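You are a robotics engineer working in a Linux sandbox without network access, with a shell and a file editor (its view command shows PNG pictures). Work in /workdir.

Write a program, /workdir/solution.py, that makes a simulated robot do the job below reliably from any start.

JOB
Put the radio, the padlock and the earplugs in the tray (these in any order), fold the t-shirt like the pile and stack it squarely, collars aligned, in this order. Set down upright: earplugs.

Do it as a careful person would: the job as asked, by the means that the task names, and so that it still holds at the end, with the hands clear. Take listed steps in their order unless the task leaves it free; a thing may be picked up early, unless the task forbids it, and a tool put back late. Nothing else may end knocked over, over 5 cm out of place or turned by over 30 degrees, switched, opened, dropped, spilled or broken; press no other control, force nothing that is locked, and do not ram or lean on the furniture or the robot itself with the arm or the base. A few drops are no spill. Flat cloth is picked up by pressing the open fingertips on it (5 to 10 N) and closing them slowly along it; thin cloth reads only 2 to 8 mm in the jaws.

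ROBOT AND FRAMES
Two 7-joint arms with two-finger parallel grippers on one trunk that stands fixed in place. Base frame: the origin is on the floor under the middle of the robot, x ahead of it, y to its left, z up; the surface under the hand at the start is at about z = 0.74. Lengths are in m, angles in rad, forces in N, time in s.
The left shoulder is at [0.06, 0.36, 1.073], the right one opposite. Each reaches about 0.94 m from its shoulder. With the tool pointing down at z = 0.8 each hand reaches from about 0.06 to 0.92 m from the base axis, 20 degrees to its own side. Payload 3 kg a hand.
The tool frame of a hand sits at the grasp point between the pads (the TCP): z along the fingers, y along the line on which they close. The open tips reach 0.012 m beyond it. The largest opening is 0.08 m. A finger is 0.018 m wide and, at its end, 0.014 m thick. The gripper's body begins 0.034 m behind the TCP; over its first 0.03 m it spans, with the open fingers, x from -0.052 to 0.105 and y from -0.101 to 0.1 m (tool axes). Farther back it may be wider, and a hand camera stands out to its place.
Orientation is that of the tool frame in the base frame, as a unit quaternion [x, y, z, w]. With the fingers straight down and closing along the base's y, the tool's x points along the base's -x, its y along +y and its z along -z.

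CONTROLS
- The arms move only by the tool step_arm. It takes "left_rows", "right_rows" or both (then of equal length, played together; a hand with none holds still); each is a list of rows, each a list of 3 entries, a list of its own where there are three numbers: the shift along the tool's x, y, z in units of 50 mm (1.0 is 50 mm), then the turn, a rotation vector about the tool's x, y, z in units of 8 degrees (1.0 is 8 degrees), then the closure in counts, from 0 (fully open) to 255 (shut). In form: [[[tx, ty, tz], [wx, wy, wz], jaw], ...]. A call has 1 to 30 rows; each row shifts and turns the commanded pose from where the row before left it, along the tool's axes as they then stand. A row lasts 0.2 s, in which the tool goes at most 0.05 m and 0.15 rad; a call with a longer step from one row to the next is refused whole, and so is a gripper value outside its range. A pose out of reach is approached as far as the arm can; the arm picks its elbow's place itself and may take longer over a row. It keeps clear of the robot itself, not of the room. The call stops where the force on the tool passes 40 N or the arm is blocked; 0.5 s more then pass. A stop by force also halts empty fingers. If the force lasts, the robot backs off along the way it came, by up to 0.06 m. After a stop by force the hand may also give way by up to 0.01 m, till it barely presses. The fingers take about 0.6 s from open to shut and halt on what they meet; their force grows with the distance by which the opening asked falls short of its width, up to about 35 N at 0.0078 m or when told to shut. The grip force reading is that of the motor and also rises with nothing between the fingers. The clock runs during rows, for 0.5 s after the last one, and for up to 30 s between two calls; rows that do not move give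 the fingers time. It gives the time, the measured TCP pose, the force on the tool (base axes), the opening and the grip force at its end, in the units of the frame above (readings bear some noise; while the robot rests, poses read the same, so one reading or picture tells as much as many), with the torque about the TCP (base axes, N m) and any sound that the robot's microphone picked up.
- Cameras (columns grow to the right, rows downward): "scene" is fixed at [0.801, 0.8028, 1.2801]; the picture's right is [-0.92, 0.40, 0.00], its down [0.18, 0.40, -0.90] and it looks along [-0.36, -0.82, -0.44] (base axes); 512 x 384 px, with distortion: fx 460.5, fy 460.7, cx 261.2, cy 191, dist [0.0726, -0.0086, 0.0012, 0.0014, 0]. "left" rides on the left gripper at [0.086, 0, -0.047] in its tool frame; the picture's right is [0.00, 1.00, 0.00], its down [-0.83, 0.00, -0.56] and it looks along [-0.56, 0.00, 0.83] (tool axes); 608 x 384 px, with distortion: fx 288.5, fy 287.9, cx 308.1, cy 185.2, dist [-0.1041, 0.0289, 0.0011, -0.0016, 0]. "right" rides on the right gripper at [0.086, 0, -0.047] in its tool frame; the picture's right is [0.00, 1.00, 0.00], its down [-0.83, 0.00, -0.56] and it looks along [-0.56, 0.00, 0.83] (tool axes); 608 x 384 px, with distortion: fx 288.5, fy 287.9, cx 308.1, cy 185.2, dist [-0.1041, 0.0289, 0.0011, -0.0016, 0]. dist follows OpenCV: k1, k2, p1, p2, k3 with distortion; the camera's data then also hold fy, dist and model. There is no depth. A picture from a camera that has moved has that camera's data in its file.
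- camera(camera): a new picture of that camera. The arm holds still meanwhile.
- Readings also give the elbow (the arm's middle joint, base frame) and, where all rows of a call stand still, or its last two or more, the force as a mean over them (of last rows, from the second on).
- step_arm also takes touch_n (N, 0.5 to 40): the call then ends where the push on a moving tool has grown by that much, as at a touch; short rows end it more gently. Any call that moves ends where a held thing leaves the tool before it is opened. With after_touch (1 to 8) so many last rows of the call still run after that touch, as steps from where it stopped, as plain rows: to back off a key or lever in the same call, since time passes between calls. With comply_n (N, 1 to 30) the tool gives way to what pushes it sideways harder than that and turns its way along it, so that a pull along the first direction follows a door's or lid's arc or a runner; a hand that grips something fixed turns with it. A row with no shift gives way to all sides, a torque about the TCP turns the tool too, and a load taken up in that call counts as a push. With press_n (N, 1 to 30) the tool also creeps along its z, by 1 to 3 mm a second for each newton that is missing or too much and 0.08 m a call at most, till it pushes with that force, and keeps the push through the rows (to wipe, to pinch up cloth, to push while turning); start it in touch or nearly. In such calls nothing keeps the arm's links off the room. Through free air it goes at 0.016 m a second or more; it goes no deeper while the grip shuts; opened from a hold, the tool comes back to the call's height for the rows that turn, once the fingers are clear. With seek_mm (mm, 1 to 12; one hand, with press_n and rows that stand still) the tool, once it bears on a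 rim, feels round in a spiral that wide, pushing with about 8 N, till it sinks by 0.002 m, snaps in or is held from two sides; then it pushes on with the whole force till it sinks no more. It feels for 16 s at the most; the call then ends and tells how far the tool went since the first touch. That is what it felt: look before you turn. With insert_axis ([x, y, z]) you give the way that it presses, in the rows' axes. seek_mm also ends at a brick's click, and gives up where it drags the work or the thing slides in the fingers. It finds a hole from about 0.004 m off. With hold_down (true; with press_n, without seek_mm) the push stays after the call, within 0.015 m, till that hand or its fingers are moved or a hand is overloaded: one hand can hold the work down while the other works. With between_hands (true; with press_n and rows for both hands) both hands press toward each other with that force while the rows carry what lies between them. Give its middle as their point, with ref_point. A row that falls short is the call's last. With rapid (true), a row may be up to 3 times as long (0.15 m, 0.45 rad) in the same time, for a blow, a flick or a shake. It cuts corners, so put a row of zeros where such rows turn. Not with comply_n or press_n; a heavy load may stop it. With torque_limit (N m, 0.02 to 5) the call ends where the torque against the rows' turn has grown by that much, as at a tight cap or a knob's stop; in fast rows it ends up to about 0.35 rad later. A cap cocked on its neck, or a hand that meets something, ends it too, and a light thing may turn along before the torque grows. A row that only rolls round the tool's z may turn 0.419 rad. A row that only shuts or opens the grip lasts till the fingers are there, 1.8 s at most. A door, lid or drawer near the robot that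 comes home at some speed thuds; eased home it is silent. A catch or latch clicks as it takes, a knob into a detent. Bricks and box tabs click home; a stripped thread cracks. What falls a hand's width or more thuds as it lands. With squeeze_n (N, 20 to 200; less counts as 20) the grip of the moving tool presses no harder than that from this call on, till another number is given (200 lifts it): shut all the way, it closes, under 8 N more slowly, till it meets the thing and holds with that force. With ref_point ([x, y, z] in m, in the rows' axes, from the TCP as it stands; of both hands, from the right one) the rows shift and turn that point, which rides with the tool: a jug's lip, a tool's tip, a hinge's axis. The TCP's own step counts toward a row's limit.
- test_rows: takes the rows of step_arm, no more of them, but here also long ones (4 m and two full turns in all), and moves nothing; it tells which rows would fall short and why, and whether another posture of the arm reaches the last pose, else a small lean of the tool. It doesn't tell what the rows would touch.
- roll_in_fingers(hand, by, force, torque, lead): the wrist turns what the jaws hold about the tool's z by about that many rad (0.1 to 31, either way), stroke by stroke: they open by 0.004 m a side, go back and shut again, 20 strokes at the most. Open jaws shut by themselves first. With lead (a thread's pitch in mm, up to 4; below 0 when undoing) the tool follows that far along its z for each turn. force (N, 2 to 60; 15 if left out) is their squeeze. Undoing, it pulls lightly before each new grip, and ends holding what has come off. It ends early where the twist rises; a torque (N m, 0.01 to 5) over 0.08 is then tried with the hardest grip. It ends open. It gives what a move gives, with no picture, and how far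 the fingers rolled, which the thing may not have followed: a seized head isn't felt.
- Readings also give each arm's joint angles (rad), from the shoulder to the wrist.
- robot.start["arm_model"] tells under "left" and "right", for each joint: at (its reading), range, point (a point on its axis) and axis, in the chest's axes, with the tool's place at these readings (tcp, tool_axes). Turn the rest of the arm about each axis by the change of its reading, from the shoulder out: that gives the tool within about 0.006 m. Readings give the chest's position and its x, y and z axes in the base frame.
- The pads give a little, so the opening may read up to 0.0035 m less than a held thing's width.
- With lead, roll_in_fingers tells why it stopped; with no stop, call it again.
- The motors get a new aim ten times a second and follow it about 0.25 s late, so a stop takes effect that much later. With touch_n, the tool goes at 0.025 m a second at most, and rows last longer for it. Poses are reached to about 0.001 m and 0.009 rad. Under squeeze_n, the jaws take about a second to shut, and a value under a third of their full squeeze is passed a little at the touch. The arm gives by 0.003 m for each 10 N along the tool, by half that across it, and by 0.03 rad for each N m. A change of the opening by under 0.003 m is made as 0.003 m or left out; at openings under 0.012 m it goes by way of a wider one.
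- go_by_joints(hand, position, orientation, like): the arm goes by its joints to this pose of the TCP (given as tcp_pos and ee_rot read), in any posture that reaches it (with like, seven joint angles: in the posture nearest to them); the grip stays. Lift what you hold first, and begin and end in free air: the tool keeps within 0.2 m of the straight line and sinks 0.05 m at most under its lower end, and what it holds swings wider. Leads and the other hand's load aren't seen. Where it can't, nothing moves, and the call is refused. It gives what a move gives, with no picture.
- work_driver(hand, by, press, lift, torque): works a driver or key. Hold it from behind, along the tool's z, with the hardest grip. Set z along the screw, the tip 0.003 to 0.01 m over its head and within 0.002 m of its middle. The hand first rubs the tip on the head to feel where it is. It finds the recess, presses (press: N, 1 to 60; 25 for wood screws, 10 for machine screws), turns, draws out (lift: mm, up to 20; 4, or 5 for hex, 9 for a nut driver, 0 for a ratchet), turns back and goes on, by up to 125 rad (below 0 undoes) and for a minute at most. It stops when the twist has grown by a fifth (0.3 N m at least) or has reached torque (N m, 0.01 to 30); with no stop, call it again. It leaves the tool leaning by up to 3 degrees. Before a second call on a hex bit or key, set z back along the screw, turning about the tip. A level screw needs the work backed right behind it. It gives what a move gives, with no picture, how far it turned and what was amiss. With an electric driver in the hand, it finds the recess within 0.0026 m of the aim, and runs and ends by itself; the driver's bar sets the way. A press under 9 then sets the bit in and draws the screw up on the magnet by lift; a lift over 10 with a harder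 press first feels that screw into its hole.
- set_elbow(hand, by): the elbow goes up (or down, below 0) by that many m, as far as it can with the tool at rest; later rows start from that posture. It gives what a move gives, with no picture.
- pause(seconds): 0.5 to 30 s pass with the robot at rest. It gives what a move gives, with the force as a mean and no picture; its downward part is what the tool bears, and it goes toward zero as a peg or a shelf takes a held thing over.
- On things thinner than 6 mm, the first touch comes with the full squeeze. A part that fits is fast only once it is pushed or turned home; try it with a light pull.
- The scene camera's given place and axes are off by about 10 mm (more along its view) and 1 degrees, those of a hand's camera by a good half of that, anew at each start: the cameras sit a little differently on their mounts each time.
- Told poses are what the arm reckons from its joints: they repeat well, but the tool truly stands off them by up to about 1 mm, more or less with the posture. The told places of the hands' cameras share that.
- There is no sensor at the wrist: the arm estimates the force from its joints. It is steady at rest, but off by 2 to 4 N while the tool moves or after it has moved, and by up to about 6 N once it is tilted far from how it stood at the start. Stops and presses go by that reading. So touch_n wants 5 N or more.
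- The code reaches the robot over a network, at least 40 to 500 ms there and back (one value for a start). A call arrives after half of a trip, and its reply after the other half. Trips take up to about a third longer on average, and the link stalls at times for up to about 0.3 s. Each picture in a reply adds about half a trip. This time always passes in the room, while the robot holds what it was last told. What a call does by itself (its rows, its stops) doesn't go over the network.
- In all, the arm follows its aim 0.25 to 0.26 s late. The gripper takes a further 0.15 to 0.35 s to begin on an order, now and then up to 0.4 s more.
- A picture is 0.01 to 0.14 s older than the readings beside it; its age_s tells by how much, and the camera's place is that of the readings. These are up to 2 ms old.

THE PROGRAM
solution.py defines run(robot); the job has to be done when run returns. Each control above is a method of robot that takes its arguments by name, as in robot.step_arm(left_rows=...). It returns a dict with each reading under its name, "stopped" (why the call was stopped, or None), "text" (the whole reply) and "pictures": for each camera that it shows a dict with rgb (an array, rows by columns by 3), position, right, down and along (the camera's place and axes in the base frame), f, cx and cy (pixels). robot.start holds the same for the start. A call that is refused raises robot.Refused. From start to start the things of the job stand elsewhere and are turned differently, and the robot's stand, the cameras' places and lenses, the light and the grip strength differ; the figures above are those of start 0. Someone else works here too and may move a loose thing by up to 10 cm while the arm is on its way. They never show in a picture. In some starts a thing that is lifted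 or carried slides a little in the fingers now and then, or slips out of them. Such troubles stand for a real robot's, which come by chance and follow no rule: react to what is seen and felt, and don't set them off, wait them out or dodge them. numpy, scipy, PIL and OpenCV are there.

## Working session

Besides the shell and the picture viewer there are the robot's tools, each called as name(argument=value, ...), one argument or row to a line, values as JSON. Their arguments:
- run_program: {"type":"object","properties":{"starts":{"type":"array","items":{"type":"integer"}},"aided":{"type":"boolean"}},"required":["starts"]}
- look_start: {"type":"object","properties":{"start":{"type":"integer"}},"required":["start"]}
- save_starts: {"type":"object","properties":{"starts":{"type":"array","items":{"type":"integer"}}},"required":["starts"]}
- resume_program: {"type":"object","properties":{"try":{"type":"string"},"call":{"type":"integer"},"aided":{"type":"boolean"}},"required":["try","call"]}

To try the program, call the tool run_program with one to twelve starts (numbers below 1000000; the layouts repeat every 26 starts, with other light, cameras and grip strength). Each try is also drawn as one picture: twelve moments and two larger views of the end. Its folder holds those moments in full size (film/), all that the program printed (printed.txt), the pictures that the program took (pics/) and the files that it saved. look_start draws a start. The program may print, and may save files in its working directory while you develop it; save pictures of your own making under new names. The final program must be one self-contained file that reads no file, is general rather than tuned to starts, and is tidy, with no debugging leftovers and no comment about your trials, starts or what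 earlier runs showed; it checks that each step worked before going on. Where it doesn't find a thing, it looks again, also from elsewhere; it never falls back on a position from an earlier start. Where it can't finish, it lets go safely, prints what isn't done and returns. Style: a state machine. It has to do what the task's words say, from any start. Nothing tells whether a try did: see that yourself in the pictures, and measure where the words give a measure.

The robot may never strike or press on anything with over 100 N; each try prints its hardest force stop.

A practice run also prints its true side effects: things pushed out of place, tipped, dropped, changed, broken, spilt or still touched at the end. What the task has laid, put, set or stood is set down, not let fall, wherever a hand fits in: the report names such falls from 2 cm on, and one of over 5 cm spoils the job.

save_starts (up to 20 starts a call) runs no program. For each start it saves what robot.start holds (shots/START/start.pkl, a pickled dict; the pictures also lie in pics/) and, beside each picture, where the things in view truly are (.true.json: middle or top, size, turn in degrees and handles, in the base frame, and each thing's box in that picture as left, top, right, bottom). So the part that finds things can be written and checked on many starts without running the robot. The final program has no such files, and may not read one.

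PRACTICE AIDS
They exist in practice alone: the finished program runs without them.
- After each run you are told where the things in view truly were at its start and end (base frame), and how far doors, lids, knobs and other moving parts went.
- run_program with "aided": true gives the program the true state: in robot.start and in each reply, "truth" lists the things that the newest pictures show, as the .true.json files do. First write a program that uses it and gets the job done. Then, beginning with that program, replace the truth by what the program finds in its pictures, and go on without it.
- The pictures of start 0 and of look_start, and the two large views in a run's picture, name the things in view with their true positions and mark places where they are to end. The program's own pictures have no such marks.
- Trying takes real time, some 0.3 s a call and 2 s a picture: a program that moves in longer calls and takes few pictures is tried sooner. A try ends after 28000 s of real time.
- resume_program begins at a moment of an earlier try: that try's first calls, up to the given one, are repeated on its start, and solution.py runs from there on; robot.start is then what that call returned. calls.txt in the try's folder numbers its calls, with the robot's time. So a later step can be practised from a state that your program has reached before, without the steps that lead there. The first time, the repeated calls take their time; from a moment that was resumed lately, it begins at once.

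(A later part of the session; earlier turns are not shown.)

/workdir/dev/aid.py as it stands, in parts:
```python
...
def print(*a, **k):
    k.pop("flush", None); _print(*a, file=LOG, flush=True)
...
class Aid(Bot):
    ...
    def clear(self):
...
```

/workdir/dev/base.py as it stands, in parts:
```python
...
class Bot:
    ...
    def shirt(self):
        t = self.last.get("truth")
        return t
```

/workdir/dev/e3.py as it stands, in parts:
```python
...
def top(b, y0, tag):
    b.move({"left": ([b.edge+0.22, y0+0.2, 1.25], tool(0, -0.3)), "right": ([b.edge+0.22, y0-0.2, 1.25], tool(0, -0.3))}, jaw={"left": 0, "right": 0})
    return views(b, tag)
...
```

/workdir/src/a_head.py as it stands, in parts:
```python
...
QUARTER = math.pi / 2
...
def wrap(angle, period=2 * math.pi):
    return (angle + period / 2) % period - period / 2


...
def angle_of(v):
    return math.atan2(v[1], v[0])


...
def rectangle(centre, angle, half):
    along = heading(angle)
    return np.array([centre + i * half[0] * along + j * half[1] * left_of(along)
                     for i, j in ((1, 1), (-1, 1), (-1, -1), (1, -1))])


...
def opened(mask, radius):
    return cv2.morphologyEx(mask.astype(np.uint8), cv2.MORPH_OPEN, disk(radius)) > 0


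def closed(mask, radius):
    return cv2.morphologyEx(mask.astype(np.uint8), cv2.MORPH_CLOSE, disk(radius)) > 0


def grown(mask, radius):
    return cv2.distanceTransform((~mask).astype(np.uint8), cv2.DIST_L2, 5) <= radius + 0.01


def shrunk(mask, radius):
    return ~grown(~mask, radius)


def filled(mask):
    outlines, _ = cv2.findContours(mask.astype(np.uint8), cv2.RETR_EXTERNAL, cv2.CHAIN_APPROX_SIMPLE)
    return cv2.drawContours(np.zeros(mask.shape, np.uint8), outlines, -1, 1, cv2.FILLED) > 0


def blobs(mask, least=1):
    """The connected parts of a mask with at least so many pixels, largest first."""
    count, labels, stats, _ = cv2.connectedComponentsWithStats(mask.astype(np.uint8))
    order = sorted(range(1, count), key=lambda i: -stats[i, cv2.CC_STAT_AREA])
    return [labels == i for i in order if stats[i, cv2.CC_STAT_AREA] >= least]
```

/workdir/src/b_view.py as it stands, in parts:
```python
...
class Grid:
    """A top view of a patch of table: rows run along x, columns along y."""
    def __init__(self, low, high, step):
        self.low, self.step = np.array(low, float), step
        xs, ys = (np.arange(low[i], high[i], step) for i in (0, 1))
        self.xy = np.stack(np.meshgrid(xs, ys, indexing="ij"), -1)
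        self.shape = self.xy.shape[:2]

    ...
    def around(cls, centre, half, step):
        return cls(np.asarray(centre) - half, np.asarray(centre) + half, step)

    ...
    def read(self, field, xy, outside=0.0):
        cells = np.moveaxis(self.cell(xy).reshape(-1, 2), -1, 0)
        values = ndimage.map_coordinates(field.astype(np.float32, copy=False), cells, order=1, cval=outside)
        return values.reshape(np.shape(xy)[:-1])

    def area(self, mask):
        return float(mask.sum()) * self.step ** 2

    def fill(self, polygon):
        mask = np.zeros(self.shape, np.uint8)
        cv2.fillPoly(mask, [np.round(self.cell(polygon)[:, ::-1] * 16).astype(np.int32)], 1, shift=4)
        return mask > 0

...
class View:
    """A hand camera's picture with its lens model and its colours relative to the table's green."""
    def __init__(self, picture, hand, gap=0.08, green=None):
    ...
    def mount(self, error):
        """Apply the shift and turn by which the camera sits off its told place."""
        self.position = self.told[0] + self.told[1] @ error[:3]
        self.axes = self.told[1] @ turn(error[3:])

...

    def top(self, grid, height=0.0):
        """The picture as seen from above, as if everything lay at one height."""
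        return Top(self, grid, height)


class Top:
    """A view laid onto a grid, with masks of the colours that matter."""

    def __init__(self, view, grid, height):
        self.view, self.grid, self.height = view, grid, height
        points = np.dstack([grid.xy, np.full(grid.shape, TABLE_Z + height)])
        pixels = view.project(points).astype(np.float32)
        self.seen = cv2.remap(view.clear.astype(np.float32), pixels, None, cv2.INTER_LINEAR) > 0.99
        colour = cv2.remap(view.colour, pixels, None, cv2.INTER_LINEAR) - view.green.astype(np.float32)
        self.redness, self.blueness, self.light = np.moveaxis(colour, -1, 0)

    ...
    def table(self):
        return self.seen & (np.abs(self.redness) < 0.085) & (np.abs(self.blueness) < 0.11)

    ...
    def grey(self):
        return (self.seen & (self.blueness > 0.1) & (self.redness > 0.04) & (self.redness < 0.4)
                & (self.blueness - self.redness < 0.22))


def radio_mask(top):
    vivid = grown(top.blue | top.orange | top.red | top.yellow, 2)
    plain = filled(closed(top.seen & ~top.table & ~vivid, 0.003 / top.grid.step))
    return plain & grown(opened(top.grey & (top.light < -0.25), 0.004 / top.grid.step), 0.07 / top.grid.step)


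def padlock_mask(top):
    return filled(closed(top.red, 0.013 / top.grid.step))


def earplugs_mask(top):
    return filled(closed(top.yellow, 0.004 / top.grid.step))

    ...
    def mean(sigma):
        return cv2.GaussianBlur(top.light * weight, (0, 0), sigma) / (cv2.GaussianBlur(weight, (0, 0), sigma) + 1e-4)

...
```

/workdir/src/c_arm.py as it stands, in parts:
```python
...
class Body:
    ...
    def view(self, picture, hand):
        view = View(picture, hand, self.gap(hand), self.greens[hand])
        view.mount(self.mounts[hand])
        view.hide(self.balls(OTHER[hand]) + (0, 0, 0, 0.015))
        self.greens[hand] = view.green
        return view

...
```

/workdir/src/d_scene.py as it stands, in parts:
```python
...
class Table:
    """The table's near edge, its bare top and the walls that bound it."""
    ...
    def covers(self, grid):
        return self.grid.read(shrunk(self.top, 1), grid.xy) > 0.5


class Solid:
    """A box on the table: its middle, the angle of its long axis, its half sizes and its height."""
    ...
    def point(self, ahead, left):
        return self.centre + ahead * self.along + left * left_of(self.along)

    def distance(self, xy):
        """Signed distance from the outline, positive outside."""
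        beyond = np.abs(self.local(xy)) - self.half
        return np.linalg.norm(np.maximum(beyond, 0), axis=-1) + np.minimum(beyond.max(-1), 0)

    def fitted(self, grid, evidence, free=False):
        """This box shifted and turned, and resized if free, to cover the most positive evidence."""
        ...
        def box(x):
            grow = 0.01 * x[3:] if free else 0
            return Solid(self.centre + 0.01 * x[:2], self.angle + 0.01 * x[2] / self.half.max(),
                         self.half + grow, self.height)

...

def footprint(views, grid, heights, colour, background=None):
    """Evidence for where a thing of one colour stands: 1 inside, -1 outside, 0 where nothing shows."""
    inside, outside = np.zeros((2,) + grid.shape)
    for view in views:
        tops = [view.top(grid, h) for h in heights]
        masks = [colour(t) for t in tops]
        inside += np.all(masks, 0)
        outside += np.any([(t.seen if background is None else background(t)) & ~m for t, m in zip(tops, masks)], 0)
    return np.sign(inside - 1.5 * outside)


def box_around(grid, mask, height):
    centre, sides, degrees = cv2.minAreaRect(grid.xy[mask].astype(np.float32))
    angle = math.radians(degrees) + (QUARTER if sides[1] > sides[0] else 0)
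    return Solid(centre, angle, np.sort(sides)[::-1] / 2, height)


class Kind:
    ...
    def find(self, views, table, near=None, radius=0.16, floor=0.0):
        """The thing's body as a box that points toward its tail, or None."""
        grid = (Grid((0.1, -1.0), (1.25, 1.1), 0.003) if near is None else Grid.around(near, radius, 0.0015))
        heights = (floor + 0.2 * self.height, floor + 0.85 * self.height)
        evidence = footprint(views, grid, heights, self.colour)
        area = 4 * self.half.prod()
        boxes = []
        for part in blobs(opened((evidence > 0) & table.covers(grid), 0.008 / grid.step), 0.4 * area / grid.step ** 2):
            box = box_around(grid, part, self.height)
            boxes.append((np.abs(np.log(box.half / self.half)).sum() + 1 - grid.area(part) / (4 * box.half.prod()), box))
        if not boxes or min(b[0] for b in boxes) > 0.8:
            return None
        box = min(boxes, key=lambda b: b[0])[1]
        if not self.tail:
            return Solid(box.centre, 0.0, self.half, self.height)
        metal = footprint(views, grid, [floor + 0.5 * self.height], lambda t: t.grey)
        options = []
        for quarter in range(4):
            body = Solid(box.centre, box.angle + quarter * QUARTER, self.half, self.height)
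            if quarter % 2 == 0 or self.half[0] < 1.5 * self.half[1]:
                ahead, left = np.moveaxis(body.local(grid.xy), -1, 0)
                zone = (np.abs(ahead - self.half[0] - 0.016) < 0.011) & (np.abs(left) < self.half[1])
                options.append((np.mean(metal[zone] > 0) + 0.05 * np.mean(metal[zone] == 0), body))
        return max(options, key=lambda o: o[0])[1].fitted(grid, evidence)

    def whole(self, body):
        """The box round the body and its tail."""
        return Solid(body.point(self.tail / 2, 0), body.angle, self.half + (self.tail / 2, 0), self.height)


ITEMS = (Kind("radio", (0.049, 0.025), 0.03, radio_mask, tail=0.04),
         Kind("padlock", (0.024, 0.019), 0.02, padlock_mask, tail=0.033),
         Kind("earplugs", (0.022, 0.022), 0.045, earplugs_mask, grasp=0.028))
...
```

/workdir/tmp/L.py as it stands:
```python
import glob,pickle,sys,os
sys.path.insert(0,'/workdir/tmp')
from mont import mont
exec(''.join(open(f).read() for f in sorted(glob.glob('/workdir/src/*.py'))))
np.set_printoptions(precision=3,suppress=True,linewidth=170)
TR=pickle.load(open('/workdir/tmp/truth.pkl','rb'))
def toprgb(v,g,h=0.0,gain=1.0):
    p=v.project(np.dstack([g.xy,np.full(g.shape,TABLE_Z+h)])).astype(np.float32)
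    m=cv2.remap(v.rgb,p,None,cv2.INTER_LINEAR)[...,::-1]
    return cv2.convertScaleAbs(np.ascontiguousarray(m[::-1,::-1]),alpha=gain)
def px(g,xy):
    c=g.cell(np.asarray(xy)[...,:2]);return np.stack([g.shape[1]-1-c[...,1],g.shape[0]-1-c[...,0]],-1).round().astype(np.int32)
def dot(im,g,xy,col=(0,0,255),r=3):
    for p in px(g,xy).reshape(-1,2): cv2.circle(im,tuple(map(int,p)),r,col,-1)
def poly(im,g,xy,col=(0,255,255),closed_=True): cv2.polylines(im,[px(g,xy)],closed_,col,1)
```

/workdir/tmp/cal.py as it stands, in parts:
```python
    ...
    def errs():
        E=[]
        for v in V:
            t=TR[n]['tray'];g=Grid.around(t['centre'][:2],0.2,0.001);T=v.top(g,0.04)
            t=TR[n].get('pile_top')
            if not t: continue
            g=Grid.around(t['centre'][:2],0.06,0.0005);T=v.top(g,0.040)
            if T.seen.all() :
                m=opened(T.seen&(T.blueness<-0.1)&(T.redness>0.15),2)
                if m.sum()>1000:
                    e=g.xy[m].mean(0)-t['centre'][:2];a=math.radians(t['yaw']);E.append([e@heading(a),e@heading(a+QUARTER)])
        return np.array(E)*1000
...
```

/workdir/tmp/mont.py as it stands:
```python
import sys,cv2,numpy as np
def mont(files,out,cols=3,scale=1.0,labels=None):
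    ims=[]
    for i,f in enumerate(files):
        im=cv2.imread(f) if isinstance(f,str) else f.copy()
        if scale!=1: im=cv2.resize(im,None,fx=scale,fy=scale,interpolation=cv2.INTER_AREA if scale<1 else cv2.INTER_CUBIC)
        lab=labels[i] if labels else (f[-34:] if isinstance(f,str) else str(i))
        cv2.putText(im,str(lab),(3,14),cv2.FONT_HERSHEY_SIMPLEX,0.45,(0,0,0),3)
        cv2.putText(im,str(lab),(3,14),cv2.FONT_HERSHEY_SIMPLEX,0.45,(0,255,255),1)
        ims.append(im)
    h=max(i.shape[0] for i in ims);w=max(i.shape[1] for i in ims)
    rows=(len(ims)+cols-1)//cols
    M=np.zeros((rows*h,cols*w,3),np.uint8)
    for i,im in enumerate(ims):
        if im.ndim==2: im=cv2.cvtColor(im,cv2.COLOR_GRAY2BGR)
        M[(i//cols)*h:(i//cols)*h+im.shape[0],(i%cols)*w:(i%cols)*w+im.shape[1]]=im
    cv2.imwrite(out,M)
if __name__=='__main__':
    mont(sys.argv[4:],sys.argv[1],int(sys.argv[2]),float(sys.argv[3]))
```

```bash
cd /workdir && cat > tmp/t.py <<'E'
from L import *
CAL=pickle.load(open('tmp/cal.pkl','rb'))
ims=[];labs=[]
for n in (5,9,15,17,18,19,21,25):
    out,T=pickle.load(open(f'runs/004_start{n}/survey.pkl','rb'))
    V=[View(p,h) for h,p,r in out]
    for v in V: v.mount(CAL[n][v.hand])
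    g=Grid.around(TR[n]['radio']['centre'][:2],0.1,0.003)
    for v in V:
        im=toprgb(v,g,0.02,1.5);tp=v.top(g,0.02);m=np.zeros(g.shape+(3,),np.uint8)
        for k,c in(('table',(0,120,0)),('grey',(128,128,128)),('blue',(255,0,0)),('red',(0,0,255)),('orange',(0,128,255)),('yellow',(0,255,255))): m[getattr(tp,k)]=c
        m[tp.grey&(tp.light<-0.25)]=(60,60,60)
        r=np.dstack([radio_mask(tp)*255]*3).astype(np.uint8)
        ims.append(np.hstack([im,m[::-1,::-1],r[::-1,::-1]]));labs.append(f'{n}{v.hand[0]}')
mont(ims,'tmp/a.png',6,1.5,labs)
E
PYTHONPATH=$PYTHONPATH:tmp python3 tmp/t.py
```

```text
(no output)
```

View /workdir/tmp/a.png

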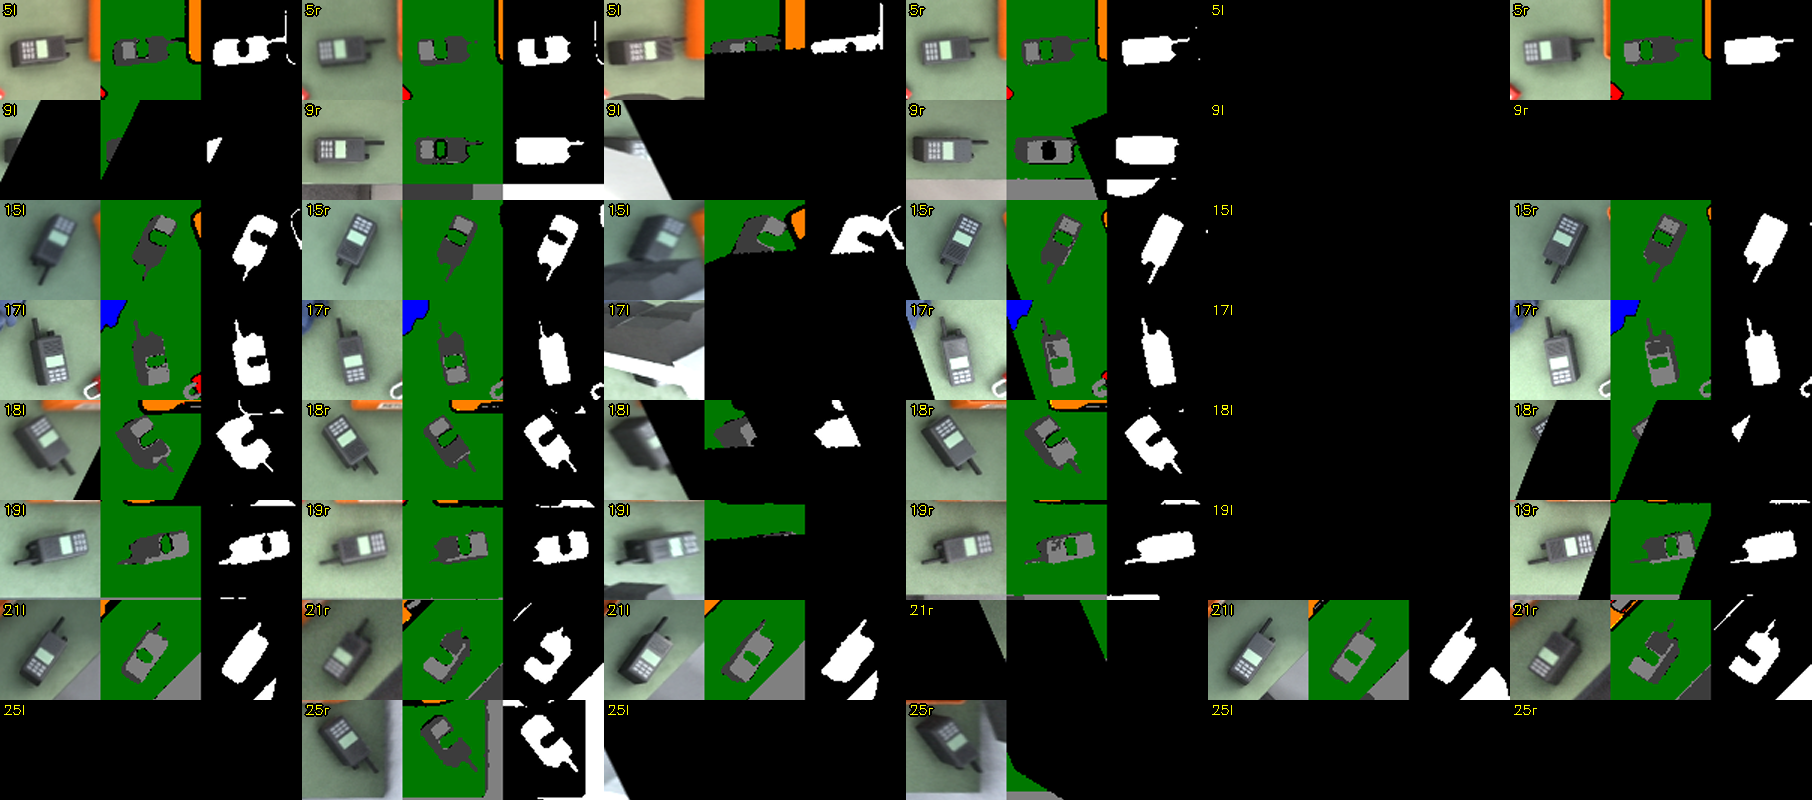

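```bash
cd /workdir && python3 - <<'E'
s=open('src/b_view.py').read()
old=s[s.index('def radio_mask(top):'):s.index('def padlock_mask')]
s=s.replace(old,'''def radio_mask(top):
    """Dull grey blobs, made whole across the display, which is as green as the table."""
    step = top.grid.step
    plain = top.seen & ~top.table & ~grown(top.blue | top.orange | top.red | top.yellow, 2)
    mask = np.zeros_like(plain)
    for part in blobs(closed(opened(closed(plain, 0.002 / step), 0.006 / step), 0.019 / step), 0.001 / step ** 2):
        if np.median(top.light[part]) < 0.15 and top.grey[part].mean() > 0.4:
            mask |= hull(part) if top.grid.area(part) < 0.009 else part
    return mask


''')
s=s.replace('''    def top(self, grid, height=0.0):
        """The picture as seen from above, as if everything lay at one height."""
        return Top(self, grid, height)''','''    def top(self, grid, height=0.0, within=True):
        """The picture as seen from above, as if everything lay at one height."""
        return Top(self, grid, height, within)''')
s=s.replace("def __init__(self, view, grid, height):","def __init__(self, view, grid, height, within):")
s=s.replace("self.seen = cv2.remap(view.clear.astype(np.float32), pixels, None, cv2.INTER_LINEAR) > 0.99","self.seen = (cv2.remap(view.clear.astype(np.float32), pixels, None, cv2.INTER_LINEAR) > 0.99) & within")
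open('src/b_view.py','w').write(s)
s=open('src/a_head.py').read()
s=s.replace('''def blobs(mask''','''def hull(mask):
    outline = cv2.convexHull(cv2.findNonZero(mask.astype(np.uint8)))
    return cv2.fillConvexPoly(np.zeros(mask.shape, np.uint8), outline, 1) > 0


def blobs(mask''')
open('src/a_head.py','w').write(s)
s=open('src/d_scene.py').read()
s=s.replace("def footprint(views, grid, heights, colour, background=None):","def footprint(views, grid, heights, colour, background=None, within=True):")
s=s.replace("tops = [view.top(grid, h) for h in heights]","tops = [view.top(grid, h, within) for h in heights]")
s=s.replace("evidence = footprint(views, grid, heights, self.colour)","evidence = footprint(views, grid, heights, self.colour, within=table.covers(grid))")
s=s.replace("opened((evidence > 0) & table.covers(grid), 0.008 / grid.step)","opened(evidence > 0, 0.008 / grid.step)")
old=s[s.index("        metal = footprint("):s.index("    def whole(")]
s=s.replace(old,'''        tops = [v.top(grid, floor + 0.5 * self.height, table.covers(grid)) for v in views]
        metal = sum(t.grey * 1.0 for t in tops) / np.maximum(sum(t.seen * 1.0 for t in tops), 1)
        options = []
        for quarter in range(0, 4, 1 if self.half[0] < 1.5 * self.half[1] else 2):
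            body = Solid(box.centre, box.angle + quarter * QUARTER, self.half, self.height)
            zone = Solid(body.point(self.half[0] + 0.018, 0), body.angle, (0.011, self.half[1]), 0)
            options.append((metal[grid.fill(zone.corners)].sum(), body))
        return max(options, key=lambda o: o[0])[1].fitted(grid, evidence)

''')
open('src/d_scene.py','w').write(s)
E
cat > tmp/t.py <<'E'
from L import *
import time
CAL=pickle.load(open('tmp/cal.pkl','rb'))
for n in (0,1,5,6,9,12,15,17,18,19,21,25):
    out,T=pickle.load(open(f'runs/004_start{n}/survey.pkl','rb'))
    V=[View(p,h) for h,p,r in out]
    for v in V: v.mount(CAL[n][v.hand])
    tb=Table(V,[np.array([0.06,0.36]),np.array([0.06,-0.36])]);t1=time.time()
    T=TR[n];s=str(n)
    for k in ITEMS:
        b=k.find(V,tb)
        if b is None: s+=' | %s NONE'%k.name;continue
        w=k.whole(b);t=T[k.name]
        s+=' | %s %s %.0f'%(k.name,((w.centre-t['centre'][:2])*1000).round(),math.degrees(wrap(w.angle-math.radians(t['yaw']+90))))
    print(s,'%.1fs'%(time.time()-t1))
E
PYTHONPATH=$PYTHONPATH:tmp python3 tmp/t.py
```

```text
0 | radio [0. 1.] 0 | padlock [-1.  3.] 0 | earplugs [-2.  1.] 118 1.9s
1 | radio [ 1. -2.] 0 | padlock [-1. -1.] -0 | earplugs [-0. -0.] -6 1.9s
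5 | radio [ 1. -2.] -0 | padlock [ 0. -2.] 0 | earplugs [-1. -0.] -93 1.9s
6 | radio [-2. -0.] -1 | padlock [-3.  0.] 1 | earplugs [-0. -2.] -9 1.9s
9 | radio [-2. 39.] -179 | padlock [-0.  4.] -1 | earplugs [-3.  2.] -139 2.0s
12 | radio [ 2. -1.] 0 | padlock [ 3. -1.] 1 | earplugs [ 1. -1.] 46 2.0s
15 | radio [-1. -1.] 0 | padlock [-2.  1.] 2 | earplugs [-2. -1.] 14 2.2s
17 | radio [0. 0.] -1 | padlock [ 2. -0.] 1 | earplugs [-1.  1.] 156 2.3s
18 | radio [-1. -3.] 0 | padlock [-2.  1.] 0 | earplugs [-2.  0.] -9 1.9s
19 | radio [ 1. -1.] -0 | padlock [-2. -1.] 1 | earplugs [0. 1.] -155 1.9s
21 | radio [ 2. -1.] -1 | padlock [-1.  1.] 0 | earplugs [-0. -2.] -126 2.0s
25 | radio [ 0. -2.] 1 | padlock [ 1. -3.] -2 | earplugs [-0. -0.] 167 1.9s
```

```bash
cd /workdir && python3 - <<'E'
s=open('src/d_scene.py').read()
s=s.replace("metal = sum(t.grey * 1.0 for t in tops) / np.maximum(sum(t.seen * 1.0 for t in tops), 1)","metal = sum(t.grey & ~grown(self.colour(t), 0.004 / grid.step) for t in tops)")
s=s.replace("body.point(self.half[0] + 0.018, 0), body.angle, (0.011, self.half[1]), 0)","body.point(self.half[0] + 0.021, 0), body.angle, (0.013, self.half[1]), 0)")
s+='''

def box_gap(first, second):
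    """How far apart two boxes are; below zero where they overlap."""
    return min(a.distance(np.linspace(b.corners, np.roll(b.corners, 1, 0), 9)).min()
               for a, b in ((first, second), (second, first)))


def lettering(top, cloth):
    """The middles of the yellow emblem and of the white words on a piece of cloth, each None where absent."""
    inner = shrunk(cloth, 0.005 / top.grid.step)
    if not (inner & top.blue).any():
        return None, None
    emblem = inner & top.seen & (top.blueness < -0.1) & (top.redness > 0.2)
    words = inner & top.seen & (top.light > np.median(top.light[inner & top.blue]) + 0.45) & (top.blueness > 0.12)
    words &= ~grown(emblem, 0.006 / top.grid.step)
    return tuple(top.grid.xy[m].mean(0) if top.grid.area(m) > 1.5e-4 else None for m in (emblem, words))


def cloth_mask(top):
    return filled(closed(top.blue, 0.003 / top.grid.step))


PILE_HEIGHT = 0.042


def find_pile(views, known=None):
    """The pile of folded shirts as a box that points toward their collars."""
    grid = Grid((0.1, -1.0), (1.25, 1.1), 0.003) if known is None else Grid.around(known.centre, 0.28, 0.002)
    evidence = footprint(views, grid, (0.7 * PILE_HEIGHT, PILE_HEIGHT), cloth_mask)
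    parts = blobs(opened(evidence > 0, 0.03 / grid.step), 0.03 / grid.step ** 2)
    boxes = [box_around(grid, part, PILE_HEIGHT) for part in parts]
    squareness = [grid.area(part) / (4 * box.half.prod()) for part, box in zip(parts, boxes)]
    if not parts or max(squareness) < 0.88:
        return None
    box = boxes[int(np.argmax(squareness))].fitted(grid, evidence, free=True)
    close = Grid.around(box.centre, 0.2, 0.002)
    face = close.fill(box.corners)
    marks = [lettering(top, face) for top in (v.top(close, PILE_HEIGHT) for v in views) if top.seen[face].mean() > 0.8]
    ways = [emblem - words for emblem, words in marks if emblem is not None and words is not None]
    if not ways:
        return None
    quarters = round(wrap(angle_of(np.mean(ways, 0)) - box.angle) / QUARTER)
    return Solid(box.centre, wrap(box.angle + quarters * QUARTER), np.roll(box.half, quarters), PILE_HEIGHT)


def find_heap(views, table, pile):
    """A box round the crumpled shirt."""
    grid = Grid((0.1, -1.0), (1.25, 1.1), 0.004)
    evidence = footprint(views, grid, (0.015,), cloth_mask, within=table.covers(grid))
    parts = blobs(opened((evidence > 0) & (pile.distance(grid.xy) > 0.02), 2), 0.012 / grid.step ** 2)
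    return box_around(grid, parts[0], 0.09) if parts else None
'''
open('src/d_scene.py','w').write(s)
E
cat > tmp/t.py <<'E'
from L import *
import time
CAL=pickle.load(open('tmp/cal.pkl','rb'))
for n in (0,1,5,6,9,12,15,17,18,19,21,25):
    out,T=pickle.load(open(f'runs/004_start{n}/survey.pkl','rb'))
    V=[View(p,h) for h,p,r in out]
    for v in V: v.mount(CAL[n][v.hand])
    tb=Table(V,[np.array([0.06,0.36]),np.array([0.06,-0.36])]);t1=time.time()
    T=TR[n];s=str(n)
    for k in ITEMS[:2]:
        b=k.find(V,tb)
        if b is None: s+=' | %s NONE'%k.name;continue
        w=k.whole(b);t=T[k.name]
        s+=' | %s %s %.0f'%(k.name,((w.centre-t['centre'][:2])*1000).round(),math.degrees(wrap(w.angle-math.radians(t['yaw']+90))))
    p=find_pile(V);t=T['pile_top'];lo=T.get('pile_low')
    if p is None: s+=' pile NONE'
    else:
        s+=' | pile %s %.1f %s'%(((p.centre-t['centre'][:2])*1000).round(),math.degrees(wrap(p.angle-math.radians(t['yaw']+90))),p.half*2)
        if lo: s+=' low %s %s'%(((np.array(lo['centre'])-t['centre'])*1000).round(),lo['yaw']-t['yaw'])
        h=find_heap(V,tb,p); s+=' heap %s %s'%(h.centre,h.half)
    print(s,'%.1fs'%(time.time()-t1))
E
PYTHONPATH=$PYTHONPATH:tmp python3 tmp/t.py
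```

```text
0 | radio [0. 1.] 0 | padlock [-1.  3.] 0 | pile [-10.  -6.] -1.2 [0.214 0.192] low [  9.  14. -21.] -2.0 heap [0.742 0.035] [0.12  0.082] 2.4s
1 | radio [ 1. -2.] 0 | padlock [-1. -1.] -0 | pile [-5. -6.] -1.9 [0.218 0.192] low [  9.  -5. -21.] -3.0 heap [ 0.707 -0.016] [0.116 0.085] 2.2s
5 | radio [ 1. -2.] -0 | padlock [ 0. -2.] 0 pile NONE 1.9s
6 | radio [-2. -0.] -1 | padlock [-3.  0.] 1 | pile [-10. -12.] -1.8 [0.212 0.191] low [  8.   8. -21.] -2.0 heap [0.64  0.087] [0.118 0.082] 2.2s
9 | radio [-2. 39.] -179 | padlock [-0.  4.] -1 | pile [-7. -3.] -2.6 [0.216 0.194] low [  9.   1. -21.] -3.0 heap [ 0.661 -0.155] [0.118 0.083] 2.1s
12 | radio [ 2. -1.] 0 | padlock [ 3. -1.] 1 | pile [-5. -7.] -2.3 [0.217 0.194] low [  9.   5. -21.] -2.0 heap [0.476 0.057] [0.117 0.081] 2.2s
15 | radio [-1. -1.] 0 | padlock [-2.  1.] 2 | pile [-10.  -9.] -2.5 [0.214 0.193] low [ 12.   9. -21.] -3.0 heap [0.75  0.146] [0.118 0.086] 2.2s
17 | radio [0. 0.] -1 | padlock [ 2. -0.] 1 pile NONE 2.0s
18 | radio [-1. -3.] 0 | padlock [-2.  1.] 0 | pile [-10.  -4.] -0.9 [0.215 0.192] low [ 10.   3. -21.] -2.0 heap [ 0.699 -0.069] [0.122 0.084] 2.1s
19 | radio [ 1. -1.] -0 | padlock [-2. -1.] 1 | pile [-13.  -9.] -2.3 [0.214 0.19 ] heap [0.758 0.139] [0.118 0.087] 2.3s
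21 | radio [ 2. -1.] -1 | padlock [-1.  1.] 0 pile NONE 2.0s
25 | radio [ 0. -2.] 1 | padlock [ 1. -3.] -2 | pile [-3. -4.] -1.6 [0.215 0.194] low [ 10.  13. -21.] -3.0 heap [ 0.561 -0.142] [0.121 0.083] 2.2s
```

```bash
cd /workdir && cat > tmp/t.py <<'E'
from L import *
CAL=pickle.load(open('tmp/cal.pkl','rb'))
ims=[];labs=[]
for n in (0,5,17,12,9):
    out,T=pickle.load(open(f'runs/004_start{n}/survey.pkl','rb'))
    V=[View(p,h) for h,p,r in out]
    for v in V: v.mount(CAL[n][v.hand])
    t=TR[n]['pile_top'];lo=TR[n]['pile_low']
    g=Grid.around(t['centre'][:2],0.18,0.0012)
    if n==9:
        g=Grid.around(TR[n]['radio']['centre'][:2],0.18,0.0012)
    for v in (V[0],V[2],V[4]) if n!=9 else (V[1],V[3]):
        im=toprgb(v,g,0.04,1.8)
        for q,c in((t,(0,255,255)),(lo,(0,0,255))): poly(im,g,rectangle(np.array(q['centre'][:2]),math.radians(q['yaw']),np.array(q['size'][:2])/2),c)
        ims.append(im);labs.append(f'{n}{v.hand[0]}')
mont(ims,'tmp/a.png',6,1.0,labs)
E
PYTHONPATH=$PYTHONPATH:tmp python3 tmp/t.py
```

```text
(no output)
```

View /workdir/tmp/a.png

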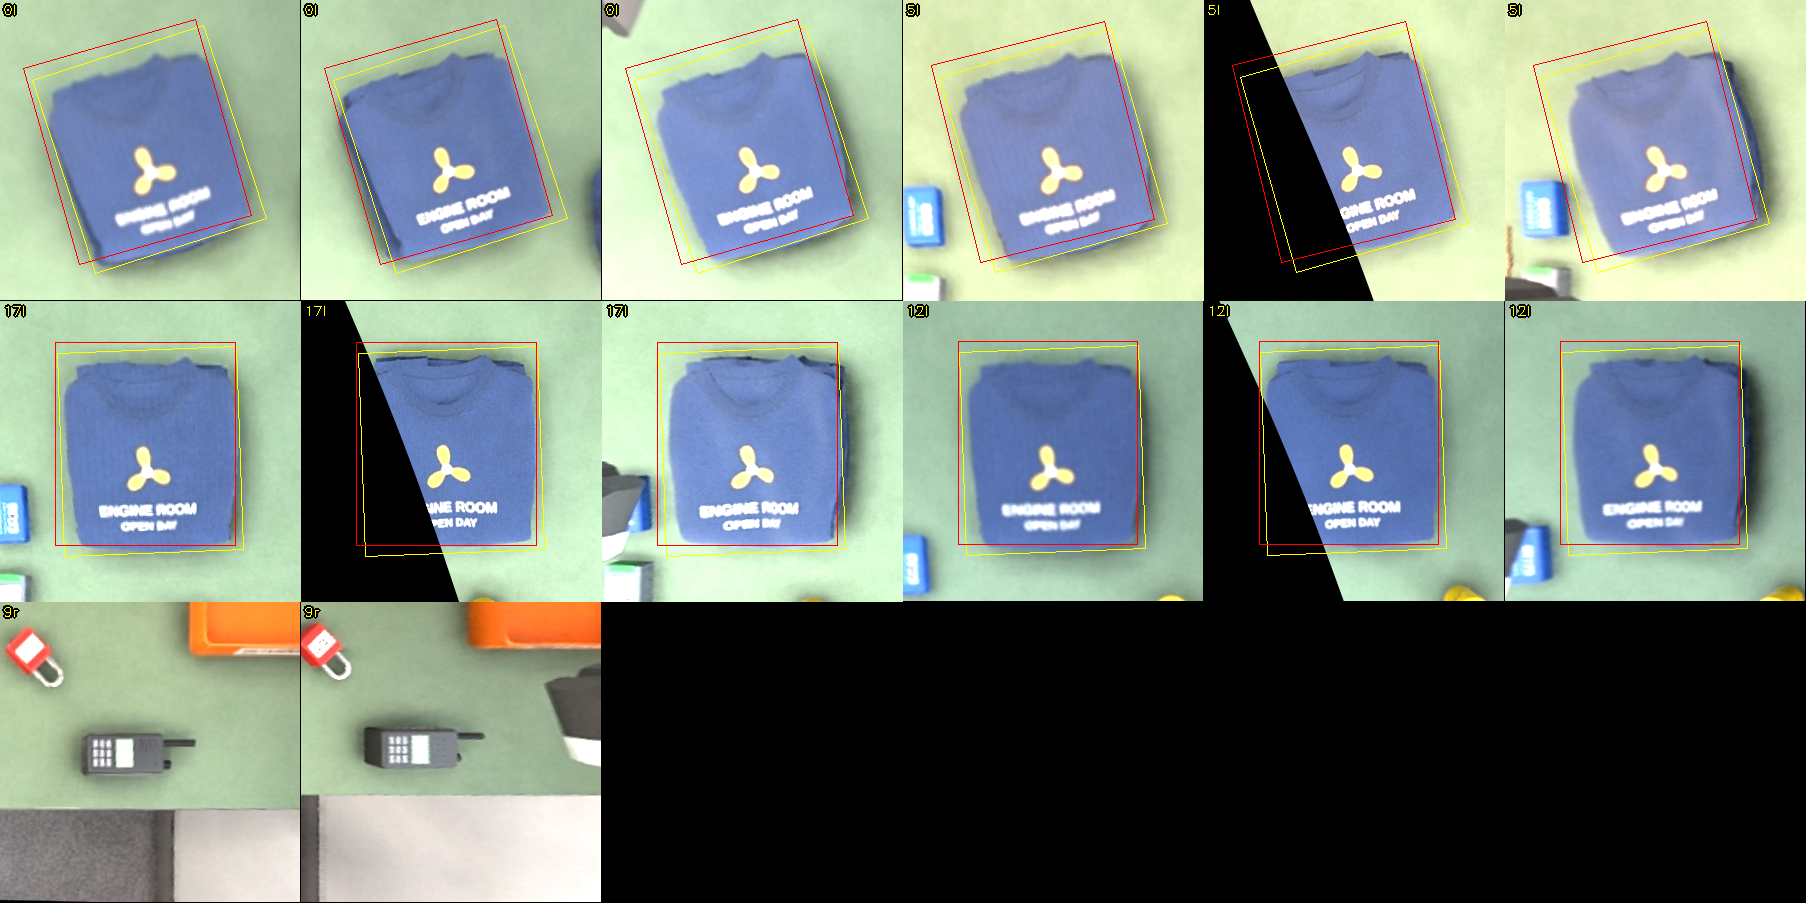

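```bash
cd /workdir && cat > tmp/t.py <<'E'
from L import *
CAL=pickle.load(open('tmp/cal.pkl','rb'))
ims=[];labs=[]
for n in (5,17,21,9):
    out,T=pickle.load(open(f'runs/004_start{n}/survey.pkl','rb'))
    V=[View(p,h) for h,p,r in out]
    for v in V: v.mount(CAL[n][v.hand])
    g=Grid.around(TR[n]['pile_top']['centre'][:2],0.3,0.003)
    if n==9: g=Grid.around(TR[n]['radio']['centre'][:2],0.3,0.003)
    ev=footprint(V,g,(0.03,0.042),cloth_mask)
    ims.append(np.dstack([(ev[::-1,::-1]*127+127).astype(np.uint8)]*3));labs.append(str(n))
    for v in V:
        tp=v.top(g,0.04 if n!=9 else 0.015);m=np.zeros(g.shape+(3,),np.uint8)
        for k,c in(('table',(0,120,0)),('grey',(128,128,128)),('blue',(255,0,0)),('red',(0,0,255)),('orange',(0,128,255)),('yellow',(0,255,255))): m[getattr(tp,k)]=c
        m[tp.blue&(tp.blueness-tp.redness>1.0)]=(255,255,0)
        if n==9: m[radio_mask(tp)]=(255,0,255)
        ims.append(m[::-1,::-1].copy());labs.append(v.hand)
mont(ims,'tmp/a.png',7,1.0,labs)
E
PYTHONPATH=$PYTHONPATH:tmp python3 tmp/t.py
```

```text
(no output)
```

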